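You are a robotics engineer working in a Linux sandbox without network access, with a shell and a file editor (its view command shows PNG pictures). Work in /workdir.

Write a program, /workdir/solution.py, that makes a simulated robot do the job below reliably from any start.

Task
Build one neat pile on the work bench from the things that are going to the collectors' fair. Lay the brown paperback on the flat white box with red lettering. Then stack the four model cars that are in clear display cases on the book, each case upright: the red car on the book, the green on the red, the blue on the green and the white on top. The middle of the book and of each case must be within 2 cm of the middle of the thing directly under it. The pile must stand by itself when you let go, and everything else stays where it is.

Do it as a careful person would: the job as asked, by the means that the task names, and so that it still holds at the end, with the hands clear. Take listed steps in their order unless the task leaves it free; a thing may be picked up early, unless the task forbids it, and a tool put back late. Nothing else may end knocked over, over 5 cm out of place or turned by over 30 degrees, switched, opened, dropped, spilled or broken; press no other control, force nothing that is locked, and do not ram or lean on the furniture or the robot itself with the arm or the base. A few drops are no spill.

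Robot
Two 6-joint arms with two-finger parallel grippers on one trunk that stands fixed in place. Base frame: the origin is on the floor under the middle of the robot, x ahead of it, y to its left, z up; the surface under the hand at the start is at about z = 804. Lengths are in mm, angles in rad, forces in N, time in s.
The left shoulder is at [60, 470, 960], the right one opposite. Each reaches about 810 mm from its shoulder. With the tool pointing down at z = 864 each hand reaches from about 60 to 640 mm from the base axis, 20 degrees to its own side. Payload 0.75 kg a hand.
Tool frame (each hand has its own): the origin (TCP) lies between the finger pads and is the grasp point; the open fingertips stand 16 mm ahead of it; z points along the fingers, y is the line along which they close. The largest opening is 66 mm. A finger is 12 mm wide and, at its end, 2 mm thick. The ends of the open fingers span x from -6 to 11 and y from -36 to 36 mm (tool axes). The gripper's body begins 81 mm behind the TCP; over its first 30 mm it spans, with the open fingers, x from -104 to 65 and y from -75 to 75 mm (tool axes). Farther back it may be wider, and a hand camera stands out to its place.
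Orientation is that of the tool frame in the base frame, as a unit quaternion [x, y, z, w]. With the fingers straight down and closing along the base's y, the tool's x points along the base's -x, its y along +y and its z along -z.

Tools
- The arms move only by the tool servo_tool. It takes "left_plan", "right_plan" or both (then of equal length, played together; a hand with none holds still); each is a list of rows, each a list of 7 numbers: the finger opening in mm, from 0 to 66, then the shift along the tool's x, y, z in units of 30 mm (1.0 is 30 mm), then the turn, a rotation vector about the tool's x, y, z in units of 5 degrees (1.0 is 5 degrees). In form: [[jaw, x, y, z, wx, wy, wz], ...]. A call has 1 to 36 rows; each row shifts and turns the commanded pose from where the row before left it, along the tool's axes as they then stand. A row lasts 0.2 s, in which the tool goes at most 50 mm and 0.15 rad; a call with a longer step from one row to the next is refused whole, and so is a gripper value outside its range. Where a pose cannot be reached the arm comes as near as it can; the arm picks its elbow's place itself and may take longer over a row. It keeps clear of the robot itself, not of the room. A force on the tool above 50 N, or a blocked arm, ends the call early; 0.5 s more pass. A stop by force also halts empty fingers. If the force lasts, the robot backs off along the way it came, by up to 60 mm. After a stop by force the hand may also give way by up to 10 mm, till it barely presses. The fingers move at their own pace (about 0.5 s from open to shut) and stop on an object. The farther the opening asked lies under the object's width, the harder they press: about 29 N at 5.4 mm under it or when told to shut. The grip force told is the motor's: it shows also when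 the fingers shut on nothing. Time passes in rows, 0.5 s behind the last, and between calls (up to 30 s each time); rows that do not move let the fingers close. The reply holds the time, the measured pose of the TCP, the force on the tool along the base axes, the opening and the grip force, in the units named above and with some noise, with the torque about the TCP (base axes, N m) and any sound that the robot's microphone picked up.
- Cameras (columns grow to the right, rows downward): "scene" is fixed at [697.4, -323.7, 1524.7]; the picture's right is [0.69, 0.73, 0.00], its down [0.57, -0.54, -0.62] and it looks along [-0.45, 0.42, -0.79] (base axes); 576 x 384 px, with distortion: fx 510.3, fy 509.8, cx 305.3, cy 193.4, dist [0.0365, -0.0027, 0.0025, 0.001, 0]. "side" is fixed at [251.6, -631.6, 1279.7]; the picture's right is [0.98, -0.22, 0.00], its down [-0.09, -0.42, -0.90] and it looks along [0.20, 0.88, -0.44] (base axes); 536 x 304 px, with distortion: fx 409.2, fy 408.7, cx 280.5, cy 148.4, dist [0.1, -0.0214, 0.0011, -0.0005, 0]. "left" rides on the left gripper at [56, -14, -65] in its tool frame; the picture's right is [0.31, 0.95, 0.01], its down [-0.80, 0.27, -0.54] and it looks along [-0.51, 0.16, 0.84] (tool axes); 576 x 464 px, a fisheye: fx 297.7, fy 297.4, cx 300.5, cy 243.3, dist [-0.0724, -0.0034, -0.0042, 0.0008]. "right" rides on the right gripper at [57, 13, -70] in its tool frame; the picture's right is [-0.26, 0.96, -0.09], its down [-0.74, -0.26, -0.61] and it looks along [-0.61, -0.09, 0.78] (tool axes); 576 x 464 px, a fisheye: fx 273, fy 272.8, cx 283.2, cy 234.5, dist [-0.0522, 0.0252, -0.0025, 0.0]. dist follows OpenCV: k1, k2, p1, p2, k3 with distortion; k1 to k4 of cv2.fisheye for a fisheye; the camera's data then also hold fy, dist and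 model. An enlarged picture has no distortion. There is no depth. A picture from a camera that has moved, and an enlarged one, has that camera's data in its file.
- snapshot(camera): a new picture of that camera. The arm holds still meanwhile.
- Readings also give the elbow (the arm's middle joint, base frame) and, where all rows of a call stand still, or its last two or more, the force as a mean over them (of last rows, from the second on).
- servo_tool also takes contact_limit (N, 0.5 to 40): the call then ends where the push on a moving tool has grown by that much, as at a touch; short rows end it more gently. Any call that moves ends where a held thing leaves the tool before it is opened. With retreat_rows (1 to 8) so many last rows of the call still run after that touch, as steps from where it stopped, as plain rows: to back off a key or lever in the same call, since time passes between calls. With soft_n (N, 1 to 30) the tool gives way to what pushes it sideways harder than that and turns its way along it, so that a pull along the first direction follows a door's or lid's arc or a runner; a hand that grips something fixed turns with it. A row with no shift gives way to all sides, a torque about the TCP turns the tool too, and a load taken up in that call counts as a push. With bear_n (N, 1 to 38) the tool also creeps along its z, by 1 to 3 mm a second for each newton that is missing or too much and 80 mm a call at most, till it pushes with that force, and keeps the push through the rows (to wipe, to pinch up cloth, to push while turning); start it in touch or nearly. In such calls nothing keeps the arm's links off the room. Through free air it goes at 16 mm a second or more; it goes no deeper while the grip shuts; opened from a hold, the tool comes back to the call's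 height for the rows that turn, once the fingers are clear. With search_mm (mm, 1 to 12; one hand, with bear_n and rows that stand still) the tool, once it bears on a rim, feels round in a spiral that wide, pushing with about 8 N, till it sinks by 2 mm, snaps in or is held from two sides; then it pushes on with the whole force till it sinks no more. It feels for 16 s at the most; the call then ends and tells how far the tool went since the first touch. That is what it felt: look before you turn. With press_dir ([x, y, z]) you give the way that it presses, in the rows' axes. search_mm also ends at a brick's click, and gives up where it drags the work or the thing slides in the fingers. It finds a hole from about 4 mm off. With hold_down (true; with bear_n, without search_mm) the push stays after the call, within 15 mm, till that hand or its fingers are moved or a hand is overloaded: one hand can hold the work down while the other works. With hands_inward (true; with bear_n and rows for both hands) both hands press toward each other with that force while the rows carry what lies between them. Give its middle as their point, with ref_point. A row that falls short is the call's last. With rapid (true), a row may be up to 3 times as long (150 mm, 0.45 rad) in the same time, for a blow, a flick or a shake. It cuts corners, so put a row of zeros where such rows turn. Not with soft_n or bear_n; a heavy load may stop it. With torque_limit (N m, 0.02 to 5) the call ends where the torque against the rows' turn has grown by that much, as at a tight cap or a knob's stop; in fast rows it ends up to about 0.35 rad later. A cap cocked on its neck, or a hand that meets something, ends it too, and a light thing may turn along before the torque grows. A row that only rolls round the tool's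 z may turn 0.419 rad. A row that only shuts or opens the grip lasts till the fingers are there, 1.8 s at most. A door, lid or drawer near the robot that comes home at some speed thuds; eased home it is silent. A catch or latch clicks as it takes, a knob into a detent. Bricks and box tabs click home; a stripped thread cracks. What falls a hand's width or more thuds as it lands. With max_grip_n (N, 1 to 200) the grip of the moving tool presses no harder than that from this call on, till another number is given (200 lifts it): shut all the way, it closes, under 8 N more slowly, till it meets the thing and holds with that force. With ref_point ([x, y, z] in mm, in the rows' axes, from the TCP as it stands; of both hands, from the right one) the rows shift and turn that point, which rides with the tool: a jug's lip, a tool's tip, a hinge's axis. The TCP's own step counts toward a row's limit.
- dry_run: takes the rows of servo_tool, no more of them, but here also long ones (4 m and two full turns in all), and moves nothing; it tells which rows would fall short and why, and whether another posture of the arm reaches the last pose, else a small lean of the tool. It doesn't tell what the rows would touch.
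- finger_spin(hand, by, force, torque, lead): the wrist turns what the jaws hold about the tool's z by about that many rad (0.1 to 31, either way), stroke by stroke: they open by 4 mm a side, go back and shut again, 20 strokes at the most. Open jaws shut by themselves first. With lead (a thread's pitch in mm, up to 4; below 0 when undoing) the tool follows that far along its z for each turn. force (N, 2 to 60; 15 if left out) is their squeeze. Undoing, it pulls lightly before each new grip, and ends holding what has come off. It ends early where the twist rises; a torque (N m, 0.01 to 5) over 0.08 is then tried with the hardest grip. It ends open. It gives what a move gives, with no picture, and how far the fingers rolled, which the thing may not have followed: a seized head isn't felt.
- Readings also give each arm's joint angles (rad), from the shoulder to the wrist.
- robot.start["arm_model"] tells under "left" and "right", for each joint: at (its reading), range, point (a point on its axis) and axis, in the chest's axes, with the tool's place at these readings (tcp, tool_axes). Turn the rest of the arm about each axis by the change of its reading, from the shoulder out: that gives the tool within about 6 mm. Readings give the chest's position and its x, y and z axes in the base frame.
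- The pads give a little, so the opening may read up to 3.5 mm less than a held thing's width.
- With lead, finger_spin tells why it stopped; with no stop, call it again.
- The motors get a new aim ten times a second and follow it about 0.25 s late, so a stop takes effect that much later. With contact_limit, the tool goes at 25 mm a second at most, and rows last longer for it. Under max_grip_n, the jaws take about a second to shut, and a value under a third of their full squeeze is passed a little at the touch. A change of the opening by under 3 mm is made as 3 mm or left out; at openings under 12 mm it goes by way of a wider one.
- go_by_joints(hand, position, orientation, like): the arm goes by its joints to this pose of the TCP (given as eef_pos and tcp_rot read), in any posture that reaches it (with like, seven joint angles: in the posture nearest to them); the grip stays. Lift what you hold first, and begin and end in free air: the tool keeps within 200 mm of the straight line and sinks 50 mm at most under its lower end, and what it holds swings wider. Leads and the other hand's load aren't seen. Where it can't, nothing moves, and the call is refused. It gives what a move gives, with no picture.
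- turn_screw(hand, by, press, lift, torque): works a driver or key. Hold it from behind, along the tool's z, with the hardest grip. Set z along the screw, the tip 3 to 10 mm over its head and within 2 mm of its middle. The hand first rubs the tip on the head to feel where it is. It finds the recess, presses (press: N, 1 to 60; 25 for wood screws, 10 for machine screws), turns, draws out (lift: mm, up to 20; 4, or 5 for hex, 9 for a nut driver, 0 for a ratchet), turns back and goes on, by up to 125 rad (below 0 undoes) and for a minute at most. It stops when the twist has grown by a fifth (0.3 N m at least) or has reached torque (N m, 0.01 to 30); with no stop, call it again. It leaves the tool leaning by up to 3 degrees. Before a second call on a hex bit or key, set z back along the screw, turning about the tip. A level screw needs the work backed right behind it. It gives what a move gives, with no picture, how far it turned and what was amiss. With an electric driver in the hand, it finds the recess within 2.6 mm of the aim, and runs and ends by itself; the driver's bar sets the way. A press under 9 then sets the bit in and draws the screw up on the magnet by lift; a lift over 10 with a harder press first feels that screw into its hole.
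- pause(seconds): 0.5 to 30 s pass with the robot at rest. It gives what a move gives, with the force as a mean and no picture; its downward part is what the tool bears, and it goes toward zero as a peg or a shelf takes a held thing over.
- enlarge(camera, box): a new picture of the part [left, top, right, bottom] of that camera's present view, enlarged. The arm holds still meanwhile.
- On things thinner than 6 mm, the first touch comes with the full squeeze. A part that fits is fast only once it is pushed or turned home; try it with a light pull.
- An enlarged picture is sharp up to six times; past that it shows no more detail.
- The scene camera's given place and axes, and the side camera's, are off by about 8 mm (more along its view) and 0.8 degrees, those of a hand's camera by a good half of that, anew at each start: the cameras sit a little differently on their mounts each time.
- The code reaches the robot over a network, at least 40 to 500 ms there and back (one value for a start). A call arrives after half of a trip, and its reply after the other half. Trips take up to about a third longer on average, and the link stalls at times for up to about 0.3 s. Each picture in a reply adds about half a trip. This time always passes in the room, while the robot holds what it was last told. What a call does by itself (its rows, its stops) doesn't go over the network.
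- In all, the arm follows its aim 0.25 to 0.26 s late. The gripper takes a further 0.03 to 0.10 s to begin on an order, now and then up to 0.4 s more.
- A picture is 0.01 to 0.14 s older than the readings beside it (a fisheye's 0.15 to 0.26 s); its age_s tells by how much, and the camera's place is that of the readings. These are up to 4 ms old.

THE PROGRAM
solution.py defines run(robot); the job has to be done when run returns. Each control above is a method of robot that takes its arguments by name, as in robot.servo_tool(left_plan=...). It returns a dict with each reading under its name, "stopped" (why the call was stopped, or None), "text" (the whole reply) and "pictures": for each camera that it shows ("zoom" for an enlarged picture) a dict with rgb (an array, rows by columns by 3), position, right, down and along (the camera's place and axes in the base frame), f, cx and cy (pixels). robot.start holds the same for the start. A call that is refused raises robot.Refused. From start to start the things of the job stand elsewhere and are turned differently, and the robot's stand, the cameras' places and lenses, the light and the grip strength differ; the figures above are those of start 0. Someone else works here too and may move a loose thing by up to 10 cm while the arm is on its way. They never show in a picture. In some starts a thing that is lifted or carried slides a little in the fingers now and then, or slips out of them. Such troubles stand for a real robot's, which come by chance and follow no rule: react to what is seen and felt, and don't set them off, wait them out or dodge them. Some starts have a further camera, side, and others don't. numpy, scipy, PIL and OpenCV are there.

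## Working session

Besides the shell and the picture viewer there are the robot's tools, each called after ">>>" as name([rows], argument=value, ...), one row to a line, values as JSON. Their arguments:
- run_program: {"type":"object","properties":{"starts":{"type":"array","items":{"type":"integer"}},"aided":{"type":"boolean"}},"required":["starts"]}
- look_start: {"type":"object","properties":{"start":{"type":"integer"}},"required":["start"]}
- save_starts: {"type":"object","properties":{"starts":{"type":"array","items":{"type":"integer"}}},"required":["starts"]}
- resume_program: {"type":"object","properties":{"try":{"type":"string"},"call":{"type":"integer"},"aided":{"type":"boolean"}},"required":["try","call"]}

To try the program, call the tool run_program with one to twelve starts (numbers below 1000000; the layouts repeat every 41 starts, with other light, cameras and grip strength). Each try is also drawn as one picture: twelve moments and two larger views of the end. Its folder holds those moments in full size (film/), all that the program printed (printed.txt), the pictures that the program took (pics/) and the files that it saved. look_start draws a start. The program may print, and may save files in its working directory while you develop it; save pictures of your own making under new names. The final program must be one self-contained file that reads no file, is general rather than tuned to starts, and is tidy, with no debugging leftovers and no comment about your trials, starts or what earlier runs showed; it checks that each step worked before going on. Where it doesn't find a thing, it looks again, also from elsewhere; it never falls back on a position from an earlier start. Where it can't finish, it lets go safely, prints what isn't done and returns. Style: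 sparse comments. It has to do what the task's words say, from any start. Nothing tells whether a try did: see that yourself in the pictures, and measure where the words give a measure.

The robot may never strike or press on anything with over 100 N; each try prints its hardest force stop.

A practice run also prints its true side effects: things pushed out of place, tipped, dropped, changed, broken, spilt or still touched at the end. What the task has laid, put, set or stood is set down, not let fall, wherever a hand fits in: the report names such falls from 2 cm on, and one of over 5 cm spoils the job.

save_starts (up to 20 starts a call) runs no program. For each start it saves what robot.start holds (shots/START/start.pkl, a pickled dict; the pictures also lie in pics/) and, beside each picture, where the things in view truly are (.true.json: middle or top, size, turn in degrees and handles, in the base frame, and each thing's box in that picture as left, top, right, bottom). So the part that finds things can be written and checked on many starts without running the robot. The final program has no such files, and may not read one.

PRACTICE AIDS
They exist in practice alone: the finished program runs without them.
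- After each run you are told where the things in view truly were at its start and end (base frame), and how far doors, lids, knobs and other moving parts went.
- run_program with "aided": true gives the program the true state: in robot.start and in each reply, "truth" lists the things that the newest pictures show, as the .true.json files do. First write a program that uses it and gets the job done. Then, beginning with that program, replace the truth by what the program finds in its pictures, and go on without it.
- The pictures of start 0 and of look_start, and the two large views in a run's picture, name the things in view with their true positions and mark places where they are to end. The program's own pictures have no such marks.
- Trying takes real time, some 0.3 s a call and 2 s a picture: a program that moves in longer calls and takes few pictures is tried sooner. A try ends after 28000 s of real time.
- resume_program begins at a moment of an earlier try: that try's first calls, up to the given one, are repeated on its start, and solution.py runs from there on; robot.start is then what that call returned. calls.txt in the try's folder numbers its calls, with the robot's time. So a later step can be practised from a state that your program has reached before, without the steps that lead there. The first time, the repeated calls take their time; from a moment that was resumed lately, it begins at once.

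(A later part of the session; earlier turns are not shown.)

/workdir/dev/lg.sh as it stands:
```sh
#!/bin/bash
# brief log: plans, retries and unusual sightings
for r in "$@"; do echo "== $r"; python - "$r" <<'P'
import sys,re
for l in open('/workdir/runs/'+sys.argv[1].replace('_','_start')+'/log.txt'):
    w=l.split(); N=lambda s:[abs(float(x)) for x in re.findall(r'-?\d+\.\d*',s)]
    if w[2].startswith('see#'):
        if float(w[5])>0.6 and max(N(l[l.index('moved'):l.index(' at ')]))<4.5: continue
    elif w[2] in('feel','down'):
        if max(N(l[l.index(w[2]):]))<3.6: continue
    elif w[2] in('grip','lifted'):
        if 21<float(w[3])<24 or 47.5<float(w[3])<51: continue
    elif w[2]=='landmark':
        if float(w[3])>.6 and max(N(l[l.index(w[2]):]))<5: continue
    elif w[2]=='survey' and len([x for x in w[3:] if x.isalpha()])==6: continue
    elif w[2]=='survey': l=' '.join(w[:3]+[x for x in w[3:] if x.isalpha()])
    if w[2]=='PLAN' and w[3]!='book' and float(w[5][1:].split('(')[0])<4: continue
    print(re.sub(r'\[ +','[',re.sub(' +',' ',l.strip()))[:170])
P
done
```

>>> run_program(starts=[57,98,40,1])

```text
start 57: the program ran to its end; ended at 476 s after 355 calls; force stops 0; side effects: none; picture: runs/024_start57/film.png
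truly, at the start (base frame, mm): paperback middle [319.0, 150.0, 813.0], turned 167.0 degrees; document box middle [307.0, -52.0, 817.0], turned 48.0 degrees; cased model car middle [424.0, 75.0, 826.0], turned 16.0 degrees; cased model car middle [459.0, -1.0, 826.0], turned -3.0 degrees; cased model car middle [329.0, -391.0, 826.0], turned -104.0 degrees; cased model car middle [394.0, -193.0, 826.0], turned -89.0 degrees; flat rechargeable battery middle [531.0, -306.0, 810.0], turned -62.0 degrees; parts box middle [432.0, 239.0, 827.0], turned -91.0 degrees; paint jar cap middle [601.0, -148.0, 843.0], turned -125.0 degrees; flat rechargeable battery middle [556.0, -373.0, 810.0], turned 19.0 degrees; paint jar cap middle [579.0, -83.0, 843.0], turned -100.0 degrees; dull fastback body shell middle [529.0, 179.0, 811.0], turned -30.0 degrees; paint jar middle [601.0, -148.0, 819.0], turned -125.0 degrees; resin window mould middle [514.0, -464.0, 809.0], turned -132.0 degrees; paint jar middle [579.0, -83.0, 819.0], turned -100.0 degrees; paint jar cap middle [657.0, -273.0, 843.0], turned -88.0 degrees
truly, at the end (base frame, mm): paperback middle [301.0, -57.0, 843.0], turned 32.0 degrees; document box middle [307.0, -52.0, 817.0], turned 48.0 degrees; cased model car middle [424.0, 75.0, 826.0], turned 16.0 degrees; cased model car middle [459.0, -1.0, 826.0], turned -3.0 degrees; cased model car middle [329.0, -391.0, 826.0], turned -104.0 degrees; cased model car middle [394.0, -193.0, 826.0], turned -89.0 degrees; resin window mould middle [514.0, -464.0, 809.0], turned -132.0 degrees; parts box middle [434.0, 239.0, 827.0], turned -89.0 degrees; flat rechargeable battery middle [556.0, -373.0, 810.0], turned 19.0 degrees; flat rechargeable battery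 middle [531.0, -306.0, 810.0], turned -62.0 degrees; resin window mould middle [549.0, -589.0, 809.0], turned -86.0 degrees
truly, parts that move: front wheels turns from 0 (shut) to 360 (open) degrees: -0 at the start, -0 to -0 on the way, -0 at the end; rear wheels turns from 0 (shut) to 360 (open) degrees: -0 at the start, -0 to -0 on the way, -0 at the end; front wheels turns from 0 (shut) to 360 (open) degrees: -0 at the start, -0 to -0 on the way, -0 at the end; front wheels turns from 0 (shut) to 360 (open) degrees: -0 at the start, -0 to -0 on the way, -0 at the end; rear wheels turns from 0 (shut) to 360 (open) degrees: -0 at the start, -0 to -0 on the way, -0 at the end; rear wheels turns from 0 (shut) to 360 (open) degrees: -0 at the start, -0 to -0 on the way, -0 at the end; battery contact spring slides from 0 (shut) to 2 (open) mm: -0 at the start, -0 to -0 on the way, -0 at the end; press lever turns from 0 (shut) to 85 (open) degrees: -0 at the start, -0 to -0 on the way, -0 at the end
the book is not where it should be
the book is not between the fingers
the book is not between the fingers

start 98: the program ran to its end; ended at 271 s after 176 calls; force stops 0; side effects: none; picture: runs/024_start98/film.png
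truly, at the start (base frame, mm): paperback middle [331.0, 151.0, 838.0], turned -13.0 degrees; document box middle [307.0, -52.0, 817.0], turned 48.0 degrees; cased model car middle [419.0, 76.0, 826.0], turned 16.0 degrees; cased model car middle [459.0, -1.0, 826.0], turned -3.0 degrees; cased model car middle [329.0, -391.0, 826.0], turned -104.0 degrees; cased model car middle [394.0, -193.0, 826.0], turned -89.0 degrees; parts box middle [432.0, 239.0, 827.0], turned -91.0 degrees; dull fastback body shell middle [529.0, 179.0, 811.0], turned -30.0 degrees; paint jar cap middle [579.0, -83.0, 843.0], turned -100.0 degrees; dull van body shell middle [618.0, 5.0, 816.0], turned -56.0 degrees; paint jar middle [579.0, -83.0, 819.0], turned -100.0 degrees; paint jar cap middle [601.0, -148.0, 843.0], turned -125.0 degrees; flat rechargeable battery middle [531.0, -306.0, 810.0], turned -62.0 degrees; paint jar middle [601.0, -148.0, 819.0], turned -125.0 degrees; wheel axle middle [666.0, 229.0, 811.0], turned -74.0 degrees; wheel axle middle [664.0, 248.0, 811.0], turned -74.0 degrees
truly, at the end (base frame, mm): paperback middle [307.0, -50.0, 843.0], turned -87.0 degrees; document box middle [307.0, -52.0, 817.0], turned 48.0 degrees; cased model car middle [421.0, 79.0, 826.0], turned 17.0 degrees; cased model car middle [489.0, -24.0, 826.0], turned 90.0 degrees; cased model car middle [329.0, -391.0, 826.0], turned -104.0 degrees; cased model car middle [394.0, -193.0, 826.0], turned -89.0 degrees; resin window mould middle [514.0, -464.0, 809.0], turned -132.0 degrees; parts box middle [432.0, 239.0, 827.0], turned -91.0 degrees; rebuilt sedan middle [561.0, 414.0, 814.0], turned -57.0 degrees; flat rechargeable battery middle [556.0, -373.0, 810.0],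 turned 19.0 degrees; flat rechargeable battery middle [531.0, -306.0, 810.0], turned -62.0 degrees; resin window mould middle [549.0, -589.0, 809.0], turned -86.0 degrees
truly, parts that move: rear wheels turns from 0 (shut) to 360 (open) degrees: -0 at the start, -0 to -0 on the way, -0 at the end; front wheels turns from 0 (shut) to 360 (open) degrees: -0 at the start, -0 to -0 on the way, -0 at the end; front wheels turns from 0 (shut) to 360 (open) degrees: -0 at the start, -0 to -0 on the way, -0 at the end; front wheels turns from 0 (shut) to 360 (open) degrees: -0 at the start, -0 to -0 on the way, -0 at the end; rear wheels turns from 0 (shut) to 360 (open) degrees: -0 at the start, -0 to -0 on the way, -0 at the end; rear wheels turns from 0 (shut) to 360 (open) degrees: -0 at the start, -0 to -0 on the way, -0 at the end; battery contact spring slides from 0 (shut) to 2 (open) mm: -0 at the start, -0 to -0 on the way, -0 at the end

start 40: the program ran to its end; ended at 236 s after 147 calls; force stops 0; side effects: none; picture: runs/024_start40/film.png
truly, at the start (base frame, mm): paperback middle [364.0, 267.0, 859.0], turned 1.0 degrees; document box middle [298.0, 90.0, 823.0], turned 121.0 degrees; cased model car middle [434.0, 189.0, 832.0], turned 6.0 degrees; cased model car middle [489.0, 16.0, 832.0], turned 14.0 degrees; cased model car middle [325.0, -158.0, 832.0], turned -90.0 degrees; cased model car middle [498.0, -207.0, 832.0], turned -99.0 degrees; parts box middle [413.0, 284.0, 835.0], turned -89.0 degrees; dull fastback body shell middle [559.0, 188.0, 817.0], turned -120.0 degrees; paint jar cap middle [605.0, -55.0, 849.0], turned -98.0 degrees; flat rechargeable battery middle [575.0, -204.0, 816.0], turned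 17.0 degrees; paint jar cap middle [616.0, -147.0, 849.0], turned -57.0 degrees; paint jar middle [605.0, -55.0, 825.0], turned -98.0 degrees; paint jar middle [616.0, -147.0, 825.0], turned -57.0 degrees; dull van body shell middle [615.0, 75.0, 822.0], turned -93.0 degrees; flat rechargeable battery middle [588.0, -264.0, 816.0], turned -51.0 degrees
truly, at the end (base frame, mm): paperback middle [292.0, 87.0, 849.0], turned 31.0 degrees; document box middle [298.0, 90.0, 823.0], turned 121.0 degrees; cased model car middle [434.0, 189.0, 832.0], turned 6.0 degrees; cased model car middle [489.0, 16.0, 832.0], turned 14.0 degrees; cased model car middle [325.0, -158.0, 832.0], turned -90.0 degrees; cased model car middle [498.0, -207.0, 832.0], turned -99.0 degrees; parts box middle [413.0, 284.0, 835.0], turned -89.0 degrees; resin window mould middle [548.0, -443.0, 815.0], turned -89.0 degrees; rear wheels middle [548.0, 536.0, 824.0], turned to -0.0 degrees (shut 0.0, open 360.0); front wheels middle [556.0, 491.0, 824.0], turned to -0.0 degrees (shut 0.0, open 360.0); resin window mould middle [550.0, -513.0, 815.0], turned -79.0 degrees; rebuilt coupe middle [552.0, 513.0, 818.0], turned -79.0 degrees; rear wheels middle [589.0, 436.0, 826.0], turned to -0.0 degrees (shut 0.0, open 360.0)
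truly, parts that move: rear wheels turns from 0 (shut) to 360 (open) degrees: -0 at the start, -0 to -0 on the way, -0 at the end; front wheels turns from 0 (shut) to 360 (open) degrees: -0 at the start, -0 to -0 on the way, -0 at the end; rear wheels turns from 0 (shut) to 360 (open) degrees: -0 at the start, -0 to -0 on the way, -0 at the end; front wheels turns from 0 (shut) to 360 (open) degrees: -0 at the start, -0 to -0 on the way, -0 at the end; front wheels turns from 0 (shut) to 360 (open) degrees: -0 at the start, -0 to -0 on the way, -0 at the end; press lever turns from 0 (shut) to 85 (open) degrees: -0 at the start, -0 to -0 on the way, -0 at the end; buffer switch turns from -12 (shut) to 12 (open) degrees: -12 at the start, -12 to -12 on the way, -12 at the end; rear wheels turns from 0 (shut) to 360 (open) degrees: -0 at the start, -0 to -0 on the way, -0 at the end

start 1: the program ran to its end; ended at 540 s after 332 calls; force stops 0; side effects: none; picture: runs/024_start1/film.png
truly, at the start (base frame, mm): paperback middle [481.0, 132.0, 845.0], turned 85.0 degrees; document box middle [332.0, 105.0, 814.0], turned 22.0 degrees; cased model car middle [494.0, -9.0, 822.0], turned 10.0 degrees; cased model car middle [564.0, -76.0, 822.0], turned -3.0 degrees; cased model car middle [380.0, -314.0, 822.0], turned -110.0 degrees; cased model car middle [425.0, -171.0, 822.0], turned -102.0 degrees; flat rechargeable battery middle [548.0, -315.0, 806.0], turned -30.0 degrees; paint jar cap middle [595.0, -194.0, 839.0], turned -121.0 degrees; paint jar middle [595.0, -194.0, 816.0], turned -121.0 degrees; scrap sedan middle [640.0, 611.0, 810.0], turned -105.0 degrees; flat rechargeable battery middle [601.0, -379.0, 806.0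], turned -4.0 degrees; paint jar cap middle [655.0, -183.0, 839.0], turned -143.0 degrees; charged rechargeable battery middle [551.0, -454.0, 806.0], turned -24.0 degrees; paint jar middle [655.0, -183.0, 816.0], turned -143.0 degrees; torn mould middle [642.0, 818.0, 806.0], turned -107.0 degrees; scrap coupe middle [688.0, 708.0, 809.0], turned -89.0 degrees
truly, at the end (base frame, mm): paperback middle [329.0, 110.0, 840.0], turned -57.0 degrees; document box middle [332.0, 105.0, 814.0], turned 22.0 degrees; cased model car middle [494.0, -9.0, 822.0], turned 10.0 degrees; cased model car middle [564.0, -76.0, 822.0], turned -3.0 degrees; cased model car middle [380.0, -314.0, 822.0], turned -110.0 degrees; cased model car middle [425.0, -171.0, 822.0], turned -102.0 degrees; charged rechargeable battery middle [551.0, -454.0, 806.0], turned -24.0 degrees; resin window mould middle [544.0, -585.0, 806.0], turned -85.0 degrees; parts box middle [488.0, 222.0, 824.0], turned -95.0 degrees
truly, parts that move: front wheels turns from 0 (shut) to 360 (open) degrees: -0 at the start, -0 to -0 on the way, -0 at the end; rear wheels turns from 0 (shut) to 360 (open) degrees: -0 at the start, -0 to -0 on the way, -0 at the end; front wheels turns from 0 (shut) to 360 (open) degrees: -0 at the start, -0 to -0 on the way, -0 at the end; rear wheels turns from 0 (shut) to 360 (open) degrees: -0 at the start, -0 to -0 on the way, -0 at the end; front wheels turns from 0 (shut) to 360 (open) degrees: -0 at the start, -0 to -0 on the way, -0 at the end; rear wheels turns from 0 (shut) to 360 (open) degrees: -0 at the start, -0 to -0 on the way, -0 at the end; battery contact spring slides from 0 (shut) to 2 (open) mm: -0 at the start, -0 to -0 on the way, -0 at the end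; press lever turns from 0 (shut) to 85 (open) degrees: -0 at the start, -0 to -0 on the way, -0 at the end
the right hand is held up
the right hand is held up
```

```bash
cd /workdir && ls && wc -l src/*.py && cat build.sh && dev/lg.sh 024_57 024_1
```

```text
build.sh
cache
dev
pics
runs
shots
solution.py
src
start0
view
   131 src/a_geom.py
   236 src/b_view.py
    66 src/c_edges.py
   297 src/d_arm.py
   334 src/e_things.py
   180 src/f_world.py
   427 src/g_plan.py
   118 src/h_eyes.py
   362 src/i_job.py
  2151 total
#!/bin/bash
cd /workdir; cat src/*.py dev/dbg.py > dev/sol.py; cat src/*.py | grep -v '# dbg$' > dev/final.py
== 024_57
[46 57s] CLASP c5.3 [80. 1. 3.] lean30 24 [-74. 1. 3.] lean20 35 [325.7 150.1 807.2] > [311.5 -53.2 837.4] 138
[76 99s] clasp -2.01
[77 103s] clasp -3.52
[83 114s] see#7 book share 0.25 [153, 113, 69] moved [1.3 -0.7 -2.3] [-0.5 -0.2 1. ] at [313.4 -55.8 886.5]
[83 114s] clasp -3.11
[84 116s] clasp -4.31
[86 129s] clasp 7.51
[88 134s] RETRY the book is not where it should be
[151 211s] CLASP c5.5 [75. 1. 3.] lean20 35 [-75. 1. 3.] lean20 35 [330.2 153. 807.2] > [311.3 -53.2 836.9] 138
[182 248s] feel [-0.3 0.5 -4.7]
[183 250s] clasp -1.07
[184 254s] clasp -1.46
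[190 265s] see#14 book share 0.21 [115, 109, 59] moved [1.5 1.4 -1.6] [0.9 0.5 -0.4] at [313.3 -51.2 892.2]
[190 265s] clasp -14.38
[191 268s] RETRY the book is not between the fingers
[254 346s] CLASP c6.7 [-80. -1. 3.] lean30 24 [74. -1. 3.] lean20 35 [312.5 147.6 807. ] > [311.4 -53.1 837.1] -41
[283 381s] clasp -1.96
[284 385s] clasp -3.19
[290 395s] clasp -7.97
[290 395s] clasp -7.97
[291 398s] RETRY the book is not between the fingers
== 024_1
[44 67s] PLAN book left c15.3(1.6 4.9) tip[-21. -37. 0.] head -30>-98 pitch 17>25 jaw66 [488.9 134.7 836.5] > [334. 123. 832.3] -158
[147 246s] PLAN book right c7.9(0.8 6.0) tip[75. 43. 0.] head 52>52 pitch 18>19 jaw66 [336. 122.4 830.7] > [340.2 108.2 832.1] -158
[157 267s] RETRY the right hand is held up
[217 355s] PLAN book right c8.2(1.5 6.4) tip[69. 40. 0.] head 52>52 pitch 18>19 jaw66 [335.9 122.1 831.2] > [340.1 108.2 832.4] -158
[226 374s] see#13 book share 0.79 [213] moved [4.5 2.4 -1.8] [-0.3 0.8 -2.4] at [341.2 123.2 830.4]
[227 377s] RETRY the right hand is held up
[287 464s] PLAN book left c9.8(1.6 6.8) tip[-0. -44. 0.] head -68>-68 pitch 25>25 jaw66 [335.9 122.1 831.3] > [338. 113.8 832.8] -158
[316 508s] see#19 book share 0.89 [135, 186] moved [7.2 -2.8 -3.1] [-0.5 -0.7 0.3] at [336.9 114.7 852.1]
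[329 531s] see#23 box share 0.57 [36, 29, 66] moved [0.5 -0.8 -0.2] [-0. -0. 0.2] at [339.6 107. 806.3]
```

```bash
cd /workdir && cat src/i_job.py
```

```text
# ---------------------------------------------------------------- the job

MOST_STEPS, MOST_TROUBLES = 70, 12


class Job:
    def __init__(self, robot):
        self.arms = [Arm(robot, hand) for hand in HANDS]
        self.eyes = Eyes(robot, self.arms)
        self.world, self.stale, self.errand, self.turn = None, False, None, 0.0
        self.centrings, self.regrips, self.planless = 0, 0, 0

    @property
    def things(self):
        return self.world.things

    def travel(self, arm, posture):
        if np.abs(arm.joints - posture).max() < 0.05:
            return
        route = joint_route(self.world, arm, arm.joints, posture)
        if route is None:
            raise Retry(f"no free way for the {arm.hand} arm")
        arm.offset, arm.way_out = arm.calibrated.copy(), []
        for q in route:
            for part in np.linspace(arm.joints, q, int(np.abs(q - arm.joints).max() / 1.1) + 2)[1:]:
                arm.swing(part)

    def park(self, *but):
        for arm in self.arms:
            if arm not in but and not arm.held:
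                self.travel(arm, posture_at(arm, *PARK))

    def first_survey(self):
        views = self.eyes.first_survey()
        bench = Bench(views, self.eyes.map)
        self.world = World(bench, find_things(views, bench, {}), views, [])

    def survey(self, twist):
        """Looks at the whole bench again, with the hands turned by twist and high enough to clear the pile."""
        self.park()
        views = self.eyes.scene_tiles()
        busy = [point for arm in self.arms if arm.held for point in (*arm.chain(arm.joints)[2], self.things[arm.held[0]].centre)]
        for arm in self.arms:
            for x, y, z, lean, roll in SURVEY if not arm.held else ():
                for rise in range(0, 161, 40):
                    q = posture_at(arm, x - rise / 4, y, z + rise, lean, roll + twist)
                    if (q is not None and all(np.linalg.norm((arm.chain(q)[0][:3, 3] - point)[:2]) > 330 for point in busy)
                            and self.world.gap(arm.chain(q)[0], hand_points(OPEN)) > 45 and joint_route(self.world, arm, arm.joints, q)):
                        self.travel(arm, q)
                        views.append(self.eyes.look(arm))
                        break
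            self.park()
        held = {arm.held[0]: self.things[arm.held[0]] for arm in self.arms if arm.held}
        things = {**find_things(views, self.world.bench, self.things), **held}
        self.world = World(self.world.bench, things, views, self.world.failed_grasps)
        dbg("survey", *[f"{n} {t.centre}" for n, t in self.things.items()])  # dbg

    def shown(self, name, views):
        return sum(len(self.things[name].outline(view, self.things.values()).points) for view in views) >= 40

    def see(self, name, views, spread, settled=False):
        """Updates the thing's pose if the views show enough of it; a settled thing keeps its pose unless they are clear."""
        old, others = self.things[name], list(self.things.values())
        if not self.shown(name, views):
            return old
        thing, share = track(old, views, spread, others)
        dbg_see(self, thing, views, share)  # dbg
        if evidence(thing, share, views, self.world.bench.level) < (0.3 if settled else 0.45):
            raise Retry(f"the {name} is not where it should be")
        self.things[name] = old if settled and share < 0.7 else thing
        return self.things[name]

    def holds(self, arm):
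        name, grip = arm.held
        return -5 < arm.width - 2 * self.things[name].half[np.argmax(np.abs(grip[:3, 1]))] < 4

    def check_hold(self, arm):
        """Brings the held thing's pose up to date, after feeling that it is still between the fingers."""
        name, grip = arm.held
        if not self.holds(arm):
            raise Retry(f"the {name} is not properly held")
        self.things[name] = self.things[name].at(arm.pose @ inverse(grip))
        return self.things[name]

    def see_held(self, arm, views):
        """Finds how the thing now sits in the fingers."""
        for _ in range(3):
            thing, tool = self.check_hold(arm), arm.pose
            turns = tool[:3, :3] * np.array([1, 8, 1] if thing.cased else [3, 8, 2]) * DEG
            swings = np.cross(turns.T, thing.centre - apply(tool, TIP)).T
            with contextlib.suppress(Retry):
                seen = self.see(thing.name, views, np.block([[tool[:3, :3] * [7, 1, 7], swings], [np.zeros((3, 3)), turns]]))
                arm.held = thing.name, inverse(seen.pose) @ tool
            if np.abs(self.things[thing.name].corners - thing.corners).max() < 6:
                break

    def feel_to(self, arm, goal, free):
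        """Goes to the goal, past the free length in stages, and no farther than a stage that the hand falls short of."""
        start = arm.pose
        way = goal[:3, 3] - start[:3, 3]
        length = np.linalg.norm(way)
        arm.move(between(start, goal, free / length), 6)
        arm.retrim()
        for share in np.linspace(free / length, 1, int((length - free) / 21) + 2)[1:]:
            stage = between(start, goal, share)
            arm.move(stage, 6)
            dbg("feel", difference(arm.pose, stage)[:3])  # dbg
            if difference(arm.pose, stage)[:3] @ way / length > 7:
                raise Retry("the fingers met something")

    def approach(self, plan, tilting=False):
        """Brings the hand to the ready pose, following the thing by sight; returns the way's poses as they are now."""
        arm, thing = plan.arm, plan.way_in.thing
        poses = inverse(thing.pose) @ np.array(plan.way_in.poses)
        self.travel(arm, plan.posture)
        thing = self.see(thing.name, [self.eyes.look(arm)] + self.eyes.close_up(thing), spread_of(4, 0.3 + tilting, tilting, 3))
        arm.jaw, arm.way_out = plan.way_in.jaw, [arm.pose]
        high, low = (apply(thing.pose @ pose, hand_points(arm.jaw)[:, :3])[:, 2].min() - thing.top for pose in poses[:2])
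        for share in [(high - 8) / (high - low), 1] if low < 0 and high > 25 else [1]:
            arm.move(thing.pose @ between(*poses[:2], share), 13, 2.5)
            views = [self.eyes.look(arm)]
            views += [] if self.shown(thing.name, views) else self.eyes.close_up(thing)
            thing = self.see(thing.name, views, spread_of(3, 0.3 + 2.5 * tilting, tilting, 2))
            if np.abs(thing.corners - plan.way_in.thing.corners).max() > 12:
                raise Retry(f"the {thing.name} has moved")
        arm.move(thing.pose @ poses[1], 6, 1.3)
        return thing.pose @ poses

    def pick(self, plan):
        arm, name = plan.arm, plan.way_in.thing.name
        hover, ready, inside, shut, raised = self.approach(plan, tilting=name == "book")
        thing = self.things[name]
        arm.way_out = [ready, hover]
        self.feel_to(arm, inside, 11)
        self.see(name, [self.eyes.look(arm)], spread_of(3, 1, 0.5, 2), settled=True)
        if thing.cased:
            if np.linalg.norm(difference(arm.pose, self.things[name].pose @ plan.grip)[:3]) > 2.5:
                arm.move(self.things[name].pose @ plan.grip, 6, 2.5)
            arm.grip(0)
            arm.held = name, inverse(self.things[name].pose) @ arm.pose
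            self.check_hold(arm)
        else:
            arm.follow([between(inside, shut, t) for t in np.linspace(0.1, 1, 8)], np.linspace(60, 10, 8))
            arm.grip(0)
            arm.held = name, plan.grip
        dbg("grip", arm.width)  # dbg
        self.errand = plan._replace(way_in=plan.way_in._replace(poses=[hover, ready, inside, shut, raised]))
        arm.way_out = [raised]
        arm.move(raised, 9)
        dbg("lifted", arm.width)  # dbg
        self.see_held(arm, [self.eyes.look(arm)] + self.eyes.close_up(self.check_hold(arm)))

    def push(self, plan):
        arm = plan.arm
        hover, ready, end, out, away = self.approach(plan)
        book = self.things["book"]
        arm.way_out = [ready, hover]
        self.feel_to(arm, end, 7)
        book = self.things["book"] = book.at(shifted(book.pose, plan.way_down.thing.centre - plan.way_in.thing.centre))
        arm.way_out = [out, away]
        self.leave([arm], book, self.things["box"])

    def clasp(self, plans):
        """Carries the book onto the box between one pad of each hand."""
        for plan in plans:
            hover, ready, _ = self.approach(plan)
            plan.arm.way_out = [ready, hover]
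        book, box = self.things["book"], self.things["box"]
        for plan in plans:
            self.feel_to(plan.arm, book.pose @ shifted(plan.grip, -3 * unit(plan.grip[:3, 2] * [1, 1, 0])), 4)
        both = Clasp(self.arms, [plan.grip for plan in plans])
        _, raised, over, goal = clasp_path(self.world.having(slack=2), book, plans[0].way_down.thing.pose)
        way_back = [book.pose]
        try:
            both.squeeze(0, 1)
            for pose, step in ((raised, 7), (over, 12)):
                both.move(pose, step)
                way_back.insert(0, pose)
            self.things["book"] = book.at(both.pose)
            views = [self.eyes.look(arm) for arm in self.arms] + self.eyes.close_up(book.at(over), box)
            book = self.see("book", views, spread_of(3, 3, 3, 2))
            goal = resting_on(book, self.see("box", views, spread_of(3, 0.3, 0, 2), settled=True), yaw_of(goal))
            both.move(nudged(both.pose, difference(book.pose, shifted(goal, -3 * UP)) * [1, 1, 1, 0, 0, 1]), 4)
        except Retry:
            for pose in way_back:
                both.move(pose, 8)
            raise
        finally:
            for arm in self.arms:
                out = shifted(arm.pose, 9 * UP - 9 * unit(arm.pose[:3, 2] * [1, 1, 0]))
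                arm.way_out = [out, shifted(out, 70 * UP)]
            both.squeeze(1, 0)
        self.things["book"] = book.at(goal)
        self.leave(self.arms, book.at(goal), box)

    def leave(self, arms, thing, support):
        """Takes the hands away from the thing and sees where it and its support now are."""
        self.stale = not thing.cased and np.linalg.norm(thing.centre - self.errand.way_in.thing.centre) > 45
        views = []
        for arm in arms:
            if not thing.cased:
                arm.move(arm.way_out.pop(0), 7)
                views.append(self.eyes.look(arm))
            arm.withdraw()
        views += [self.eyes.look(arm) for arm in arms] + self.eyes.close_up(thing, support or thing)
        self.see(thing.name, views, spread_of(5, 1.5, 0.5, 4))
        if support:
            self.see(support.name, views, spread_of(3, 0.3, 0, 2), settled=True)

    def carry(self, arm, legs):
        poses = through([arm.pose] + legs, 2)
        steps = np.linspace(0, 1, int(len(poses) / 7) + 3)[1:]
        arm.follow([poses[int(round(t * (len(poses) - 1)))] for t in steps * steps * (3 - 2 * steps)])

    def places_for(self, thing, grip):
        """(goals, support) for the held thing, from the planned place down to any that will do.
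        A case that has tilted in the fingers goes back, to be taken anew."""
        planned, count = self.errand.way_down.thing, pile_count(self.things)
        if thing.cased and self.regrips < 3 and np.linalg.norm(difference(self.errand.grip, grip)[3:]) > 9 * DEG:
            self.regrips += 1
            yield [(0, self.errand.way_in.thing.pose)], None
        if planned.bottom < self.world.bench.level + 10:
            yield [(0, planned.pose)], None
        elif count >= PILE.index(thing.name):
            support = self.things[PILE[PILE.index(thing.name) - 1]]
            yield [(0, resting_on(thing, support, yaw_of(support.pose) + self.turn))], support
            yield pile_goals(self.world, self.arms, thing, support), support
        if thing.cased:
            yield bench_goals(self.world, self.arms, thing), None

    def deliver(self, arm):
        thing, world = self.check_hold(arm), self.world.having(slack=1)
        for goals, support in self.places_for(thing, arm.held[1]):
            for way in all_ways_down(world, [arm], thing, arm.held[1], goals, support):
                legs = route_down(world, arm, arm.joints, arm.held[1], way, 30) or route_down(world, arm, arm.joints, arm.held[1], way)
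                if legs:
                    start, arm.way_out = arm.pose, []
                    self.carry(arm, legs)
                    arm.way_out = legs[::-1] + [start]
                    return self.set_down(arm, way, support)
        self.put_back(arm)
        raise Retry(f"there is no place for the {thing.name}")

    def let_go(self, arm, shut, opened_pose, way_out):
        """Opens the hand; round the book it sinks meanwhile, so that the lower finger lets it down."""
        if self.things[arm.held[0]].cased:
            arm.grip(OPEN)
        else:
            arm.follow([between(shut, opened_pose, t) for t in np.linspace(0.1, 1, 10)], np.linspace(26, OPEN, 10))
            arm.move(opened_pose, 4, 1.5)
        arm.held, arm.way_out = None, way_out

    def put_back(self, arm):
        thing = self.things[arm.held[0]] = self.errand.way_in.thing
        slid = thing.centre - (thing.pose @ self.errand.grip @ inverse(arm.held[1]))[:3, 3]
        hover, ready, inside, shut, raised = (shifted(pose, slid * [1, 1, thing.cased]) for pose in self.errand.way_in.poses)
        arm.move(raised, 12)
        arm.move(shut, 6)
        self.let_go(arm, shut, inside, [ready, hover])

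    def set_down(self, arm, way, support):
        name, goal = way.thing.name, way.thing.pose
        arm.offset = arm.calibrated.copy()
        views = [self.eyes.look(arm, name == "book" and support, [self.check_hold(arm)])]
        views += self.eyes.close_up(support or way.thing, self.check_hold(arm))
        self.see_held(arm, views)
        if support:
            support = self.see(support.name, views, spread_of(3, 0.5, 0, 2), settled=True)
            goal = resting_on(way.thing, support, yaw_of(goal))
        ways = all_ways_down(self.world.having(slack=2), [arm], way.thing, arm.held[1], [(0, goal)], support)
        ways = [way for way in ways if arm.trace(arm.joints, through([arm.pose] + way.poses[1:]))]
        if not ways:
            raise Retry(f"the {name} cannot be set down as it sits in the fingers")
        _, down, released, out, away = ways[0].poses
        arm.retrim()
        arm.move(shifted(down, 10 * UP), 8, 1.5)
        arm.move(shifted(down, -3 * UP), 3)
        dbg("down", difference(down, arm.pose)[:3])  # dbg
        self.let_go(arm, down, released, [out, away])
        self.things[name] = ways[0].thing
        self.leave([arm], ways[0].thing, support)

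    def back_off(self):
        """After trouble, takes the hands out into the open, with whatever they still hold."""
        for arm, _ in itertools.product(self.arms, range(3)):
            with contextlib.suppress(Retry):
                if arm.held and not self.holds(arm):
                    arm.held = None
                if not arm.held and arm.jaw < 15:
                    arm.grip(OPEN)
                arm.withdraw()

    def step(self):
        """Does the next thing that has to be done; returns whether the pile is finished."""
        missing = [name for name in PILE if name not in self.things]
        if missing:
            raise Retry("not found: " + ", ".join(missing))
        for arm in self.arms:
            if arm.held:
                self.deliver(arm)
                return False
        if pile_count(self.things) == len(PILE):
            self.park()
            views = self.eyes.close_up(*self.things.values())
            for name in PILE[1:]:
                self.see(name, views, spread_of(2, 0.5, 0, 2), settled=True)
            return pile_count(self.things) == len(PILE)
        plan = self.errand = next_plan(self.world.having(slack=min(self.planless / 2, 1)), self.arms, self.centrings < 3)
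        dbg_plan(plan, self)  # dbg
        self.planless = 0 if plan else self.planless + 1
        if plan is None:
            raise Retry(f"no way to move the {PILE[pile_count(self.things)]}")
        self.centrings += nearly_placed(self.world, plan.way_in.thing)
        self.park(*(self.arms if plan.partner else [plan.arm]))
        if plan.partner:
            self.clasp([plan, plan.partner])
        elif plan.grip is None:
            self.push(plan)
        else:
            self.turn = yaw_of(plan.way_down.thing.pose) - yaw_of(self.things[PILE[pile_count(self.things) - 1]].pose)
            self.pick(plan)
        return False

    def work(self):
        """Returns None once the pile stands, or else the trouble that ended the work."""
        self.first_survey()
        troubles = []
        for _ in range(MOST_STEPS):
            try:
                if self.stale:
                    self.survey((0, 25, -25)[len(troubles) % 3])
                self.stale = False
                if self.step():
                    return None
            except Retry as trouble:
                dbg("RETRY", trouble)  # dbg
                print(trouble)  # dbg
                if self.errand and self.errand.grip is not None and not self.stale:
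                    self.world.failed_grasps.append(self.errand.way_in.thing.pose @ self.errand.grip)
                troubles, self.stale = troubles + [str(trouble)], True
                self.back_off()
                if len(troubles) >= MOST_TROUBLES or troubles[-4:] == troubles[-1:] * 4:
                    return troubles[-1]
        return "too many steps"

    def finish(self):
        """Leaves the hands empty and away from the bench."""
        for arm in self.arms:
            with contextlib.suppress(Retry):
                if arm.held:
                    self.put_back(arm)
        self.back_off()
        with contextlib.suppress(Retry):
            self.park()


def run(robot):
    job = Job(robot)
    trouble = job.work()
    job.finish()
    if trouble:
        print(f"Not done ({trouble}). Not on the pile:", ", ".join(PILE[max(pile_count(job.things), 1):]))
```

```bash
cd /workdir && cat src/d_arm.py
```

```text
# ---------------------------------------------------------------- arms

OPEN = 66.0
TIP = np.array([5.0, 0.0, 16.0])
JOINT_STIFFNESS = np.array([160, 180, 260, 85, 160, 20]) * 1e3


def between(a, b, share):
    return nudged(a, difference(a, b) * share)


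def line(a, b, step):
    """Poses from a (left out) to b, eased at both ends and at most step mm apart."""
    gap = difference(a, b)
    count = int(np.ceil(1.5 * max(np.linalg.norm(gap[:3]), 260 * np.linalg.norm(gap[3:]), 1e-3) / step))
    return [nudged(a, gap * t * t * (3 - 2 * t)) for t in np.arange(1, count + 1) / count]


def call(arms, control, **arguments):
    try:
        reply = control(**arguments)
        stopped = reply["stopped"]
        for arm in arms:
            arm.take(reply)
    except arms[0].robot.Refused as refusal:
        stopped = str(refusal)
    if stopped:
        for arm in arms:
            arm.aim = arm.chain(arm.read + arm.lag(arm.read, arm.side))[0]
        raise Retry(f"a move was stopped: {stopped}")


def play(arms, plans):
    """Plays each arm's rows, all together."""
    count = max(map(len, plans))
    plans = np.array([rows + [rows[-1][:1] + [0] * 6] * (count - len(rows)) for rows in plans])
    for part in np.array_split(plans, (count + 35) // 36, 1):
        call(arms, arms[0].robot.servo_tool, **{arm.hand + "_plan": rows.tolist() for arm, rows in zip(arms, part)})


class Arm:
    """One arm. Its poses are those of the true fingers: the read joint angles plus calibrated offsets."""

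    def __init__(self, robot, hand):
        self.robot, self.hand = robot, hand
        model = robot.start["arm_model"][hand]
        point = np.array(model["point"])
        self.sign = np.sign(model["axis"][0][2])
        self.shoulder = point[1] + robot.start["chest position"]
        self.links = np.linalg.norm([point[3] - point[1], point[5] - point[3], model["tcp"] - point[5]], axis=1)
        upper = (point[3] - point[1]) @ rz(self.sign * model["at"][0])
        self.bend = np.arctan2(upper[0], upper[2]) - model["at"][1]
        self.limits = np.delete(model["range"], 2, 0).T + [[0.1], [-0.1]]
        self.reach = self.links[0] + self.links[1] - 7
        self.offset, self.calibrated = np.zeros(6), np.zeros(6)
        self.side, self.trim = np.zeros(6), np.zeros(6)
        self.jaw, self.held, self.mount, self.way_out = OPEN, None, None, []
        self.take(robot.start)
        self.aim = self.chain(self.read)[0]

    def take(self, reply):
        self.reading = frame(Rotation.from_quat(reply[self.hand + "_tcp_rot"]).as_matrix(), reply[self.hand + "_eef_pos"])
        self.read = np.delete(reply[self.hand + "_joint angles"], 2)
        self.read += self.joint_step(self.read, difference(self.chain(self.read)[0], self.reading), 200)
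        self.width = reply[self.hand + "_gripper_width"]

    @property
    def joints(self):
        return self.read + self.offset

    @property
    def pose(self):
        return self.chain(self.joints)[0]

    def chain(self, q):
        """The tool's pose, and each joint's axis and a point on it."""
        waist = rz(self.sign * q[0])
        elbow = self.shoulder + (waist @ ry(q[1] + self.bend))[:, 2] * self.links[0]
        fore = waist @ ry(q[1] + q[2])
        wrist = elbow + fore[:, 2] * self.links[1]
        rolled = fore @ rz(self.sign * q[3])
        rot = rolled @ ry(q[4]) @ rz(self.sign * q[5])
        axes = np.array([self.sign * UP, waist[:, 1], waist[:, 1], self.sign * fore[:, 2], rolled[:, 1], self.sign * rot[:, 2]])
        points = np.array([self.shoulder, self.shoulder, elbow, wrist, wrist, wrist])
        return frame(rot, wrist + rot[:, 2] * self.links[2]), axes, points

    def joint_step(self, q, gap, damping):
        pose, axes, points = self.chain(q)
        jac = np.c_[np.cross(axes, pose[:3, 3] - points), 200 * axes]
        return np.linalg.solve(jac @ jac.T + damping ** 2 * np.eye(6), jac @ np.r_[gap[:3], 200 * gap[3:]])

    def span(self, pose):
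        """The wrist's distance from the shoulder."""
        return np.linalg.norm(apply(pose, -self.links[2] * UP) - self.shoulder)

    def postures(self, pose):
        """The joint angles, well inside their limits, that put the tool at the pose."""
        upper, fore, hand = self.links
        wrist = pose[:3, 3] - pose[:3, 2] * hand - self.shoulder
        span = np.linalg.norm(wrist)
        if not 180 < span < self.reach:
            return []
        waist, slope = np.arctan2(wrist[1], wrist[0]), np.arccos(wrist[2] / span)
        first = slope - np.arccos((upper ** 2 + span ** 2 - fore ** 2) / (2 * upper * span)) - self.bend
        second = slope + np.arccos((fore ** 2 + span ** 2 - upper ** 2) / (2 * fore * span))
        rot = (rz(waist) @ ry(second)).T @ pose[:3, :3]
        both = (np.array([self.sign * waist, first, second - first, self.sign * np.arctan2(s * rot[1, 2], s * rot[0, 2]),
                          s * np.arccos(np.clip(rot[2, 2], -1, 1)), self.sign * np.arctan2(s * rot[2, 1], -s * rot[2, 0])])
                for s in (1, -1))
        return [q for q in both if np.all((q > self.limits[0]) & (q < self.limits[1]))]

    def trace(self, q, poses):
        """The joint angles along the poses, or None where the arm cannot follow them smoothly."""
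        path = []
        for pose in poses:
            near = [p for p in self.postures(pose) if np.abs(p - q).max() < 0.45]
            if not near:
                return None
            q = near[0]
            path.append(q)
        return path

    def lag(self, q, side, push=(0, 0, 0)):
        """How far the motors' aim has to lie beyond the joints to overcome weight and friction, and to push with the fingertips."""
        pose, axes, points = self.chain(q)
        out = np.cross(axes[1], UP)
        elbow = (points[3] - points[2]) @ out / 300 + 0.147 * pose[:3, 2] @ out
        shoulder = elbow + 1.23 * (points[2] - points[1]) @ out / 300
        load = np.r_[0, -0.0147 * shoulder, -0.0049 * elbow, 0.0058 * axes[3:] @ np.cross(pose[:3, 2], UP)]
        load += np.cross(axes, apply(pose, TIP) - points) @ push / JOINT_STIFFNESS
        return load + side * (np.r_[0.0027, 0.0064, 0.0011 + 0.0041 * abs(elbow), 0.002, 0.002, 0.0028] + 0.55 * np.abs(load))

    def aim_for(self, q, last, push=(0, 0, 0)):
        share = np.minimum(np.abs(q - last) / 0.0015, 1)
        self.side += (np.sign(q - last) - self.side) * share
        q = q - self.offset
        return self.chain(q + self.lag(q, self.side, push) + self.trim)[0]

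    def rows_to(self, aims, jaws):
        rows = []
        for aim, jaw in zip(aims, jaws):
            gap = difference(self.aim, aim)
            count = int(max(np.linalg.norm(gap[:3]) / 45, np.linalg.norm(gap[3:]) / 0.14)) + 1
            for _ in range(count):
                step = inverse(self.aim) @ nudged(self.aim, gap / count)
                rows.append([float(jaw), *(step[:3, 3] / 30), *(log_rot(step[:3, :3]) / (5 * DEG))])
                self.aim = nudged(self.aim, gap / count)
        self.jaw = jaws[-1]
        return rows

    def aims_along(self, poses, pushes):
        path = self.trace(self.joints, poses)
        if path is None:
            raise Retry(f"the {self.hand} arm cannot follow its path")
        return [self.aim_for(*step) for step in zip(path, [self.joints] + path, pushes)]

    def follow(self, poses, jaws=None):
        aims = self.aims_along(poses, np.zeros((len(poses), 3)))
        play([self], [self.rows_to(aims, [self.jaw] * len(aims) if jaws is None else jaws)])

    def retrim(self):
        """In free air, takes what the lag's model missed into account from now on."""
        asked = self.read + self.lag(self.read, self.side) + self.trim
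        self.trim = np.clip(self.trim + self.joint_step(asked, difference(self.chain(asked)[0], self.aim), 20), -0.03, 0.03)

    def move(self, goal, step=20, within=None):
        """Goes straight to the goal; with within, corrects until it is that near."""
        self.follow(line(self.pose, goal, step))
        for _ in range(3 if within else 0):
            gap = difference(self.pose, goal)
            if np.linalg.norm(gap[:3]) > 14:
                raise Retry(f"the {self.hand} hand is held up")
            self.retrim()
            if np.linalg.norm(np.r_[gap[:3], 80 * gap[3:]]) < within:
                break
            self.follow([goal])

    def withdraw(self):
        """Goes through the poses of its way out, slowly to the first."""
        for step in [7] + [14] * len(self.way_out):
            if self.way_out:
                self.move(self.way_out.pop(0), step)

    def swing(self, q):
        """Goes to the posture by the joints."""
        self.trim = np.zeros(6)
        aim = self.aim_for(q, self.joints)
        call([self], self.robot.go_by_joints, hand=self.hand, position=aim[:3, 3].tolist(),
             orientation=Rotation.from_matrix(aim[:3, :3]).as_quat().tolist(), like=np.insert(q - self.offset, 2, 0).tolist())
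        self.aim = aim

    def grip(self, jaw):
        play([self], [self.rows_to([self.aim] * 2, [jaw] * 2)])


class Clasp:
    """Both arms with a thing between one pad of each; grips are the hands' poses in the thing's axes."""

    SQUEEZE = 9.0

    def __init__(self, arms, grips):
        self.arms, self.grips = arms, grips

    @property
    def pose(self):
        poses = [arm.pose @ inverse(grip) for arm, grip in zip(self.arms, self.grips)]
        return between(*poses, 0.5)

    @property
    def holds(self):
        now, meant = (np.linalg.norm(apply(a, TIP) - apply(b, TIP)) for a, b in ([arm.pose for arm in self.arms], self.grips))
        dbg("clasp", now - meant)  # dbg
        return now > meant - 7

    def follow(self, poses, shares):
        aims = []
        for arm, grip in zip(self.arms, self.grips):
            push = self.SQUEEZE * unit(grip[:3, 2] * [1, 1, 0])
            aims.append(arm.aims_along(np.array(poses) @ grip, [s * pose[:3, :3] @ push for s, pose in zip(shares, poses)]))
        play(self.arms, [arm.rows_to(part, [arm.jaw] * len(part)) for arm, part in zip(self.arms, aims)])

    def squeeze(self, start, end):
        self.follow([self.pose] * 5, np.linspace(start, end, 6)[1:])

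    def move(self, goal, step):
        if not self.holds:
            raise Retry("the book is not between the fingers")
        poses = line(self.pose, goal, step)
        self.follow(poses, np.ones(len(poses)))


# ---------------------------------------------------------------- the hand's shape, in tool axes

def finger_outline(width):
    edges = []
    for s in (1, -1):
        tip, outer, back, ridge, root = (np.array([x, s * (width / 2 + y), z]) for x, y, z in (
            (9.87, 0, 16.2), (9.87, 2.1, 16.2), (0.12, 0, 16.2), (18.1, 18.9, -23.9), (-18, 4.9, -35.5)))
        edges += [(outer, ridge, np.array([-1.0, -s, 0])), (tip, back, -UP), (back, root, np.array([1.0, s, 0]))]
    return Outline(edges, 1.5, 1.0)


def finger_sections(width, s, hollow=0.0):
    """The corners of a finger's cross-sections from the tip to the root, where its inner face lies back by hollow."""
    return np.array([[(x, s * (width / 2 + y), z) for x, y in ((low, inner), (high, inner), (high, outer), (low, outer))]
                     for z, low, high, inner, outer in ((16.2, -1, 11, 0, 2.5), (-40, -24, 23, hollow, 27),
                                                        (-55, -30, 26, hollow, 27), (-81, -18, 18, hollow, 27))])


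def fit_mount(view, width):
    """The hand camera's pose against the fingers that it sees (the view is in tool axes), and its covariance."""
    ridges, shift = finger_outline(width), np.zeros(3)
    ridges.keep(ridges.edge % 3 == 0)
    for span, step, blur in ((18, 3, 5), (4, 1, 2)):
        grid = shift + np.array(list(itertools.product(np.arange(-span, span + 1, step), repeat=3)))
        shift = grid[np.argmax(edge_merit(view, ridges, np.array([frame(pos=-g) for g in grid]), True, blur))]
    outline, delta, sigma = finger_outline(width), np.r_[shift, 0, 0, 0], np.repeat([5, 0.45 * DEG], 3)
    for reach in (14, 8, 5, 3, 3):
        view.pose = nudged(view.given, delta)
        pixels, normals = outline.in_picture(view, np.eye(4))
        offsets, weights = nearest_edges(view, pixels, normals, reach, True)

        def residuals(x):
            miss = np.sum((view.project(outline.points, nudged(view.given, x)) - pixels) * normals, 1) - offsets
            return miss * weights, x / sigma

        delta, cov = least_squares(residuals, delta, sigma)
    return nudged(view.given, delta), cov


def calibrate(scene, level, arms, mount_covs, sights):
    """Fits the scene camera's pose, the bench's height, the joint offsets and the mounts to the grain that
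    the hands saw. sights holds (arm, read joints, ties, the scene camera's rays to the same spots)."""
    each = np.r_[np.array([1.0, 0.5, 0.5, 2.5, 2.0, 3.5]) * DEG, np.ones(6)]
    sigma = np.r_[[8] * 3, [0.8 * DEG] * 3, 8, each, each]
    roots = [np.linalg.cholesky(cov + np.diag(np.repeat([0.3, 0.02 * DEG], 3) ** 2)) for cov in mount_covs]

    def of_arm(x, arm):
        i = arms.index(arm)
        part = x[7 + 12 * i:19 + 12 * i]
        return part[:6], nudged(arm.mount, roots[i] @ part[6:])

    def residuals(x):
        errors = []
        for arm, read, ties, rays in sights:
            offset, mount = of_arm(x, arm)
            spots = on_level(nudged(scene, x[:6]), rays, level + x[6])
            errors.append(0.4 * tie_errors(arm.chain(read + offset)[0] @ mount, ties, level + x[6], spots))
        return np.concatenate(errors), x / sigma

    x, _ = least_squares(residuals, np.zeros(len(sigma)), sigma, 25)
    for arm in arms:
        arm.calibrated, arm.mount = of_arm(x, arm)
        arm.offset = arm.calibrated.copy()
    return nudged(scene, x[:6]), level + x[6]
```

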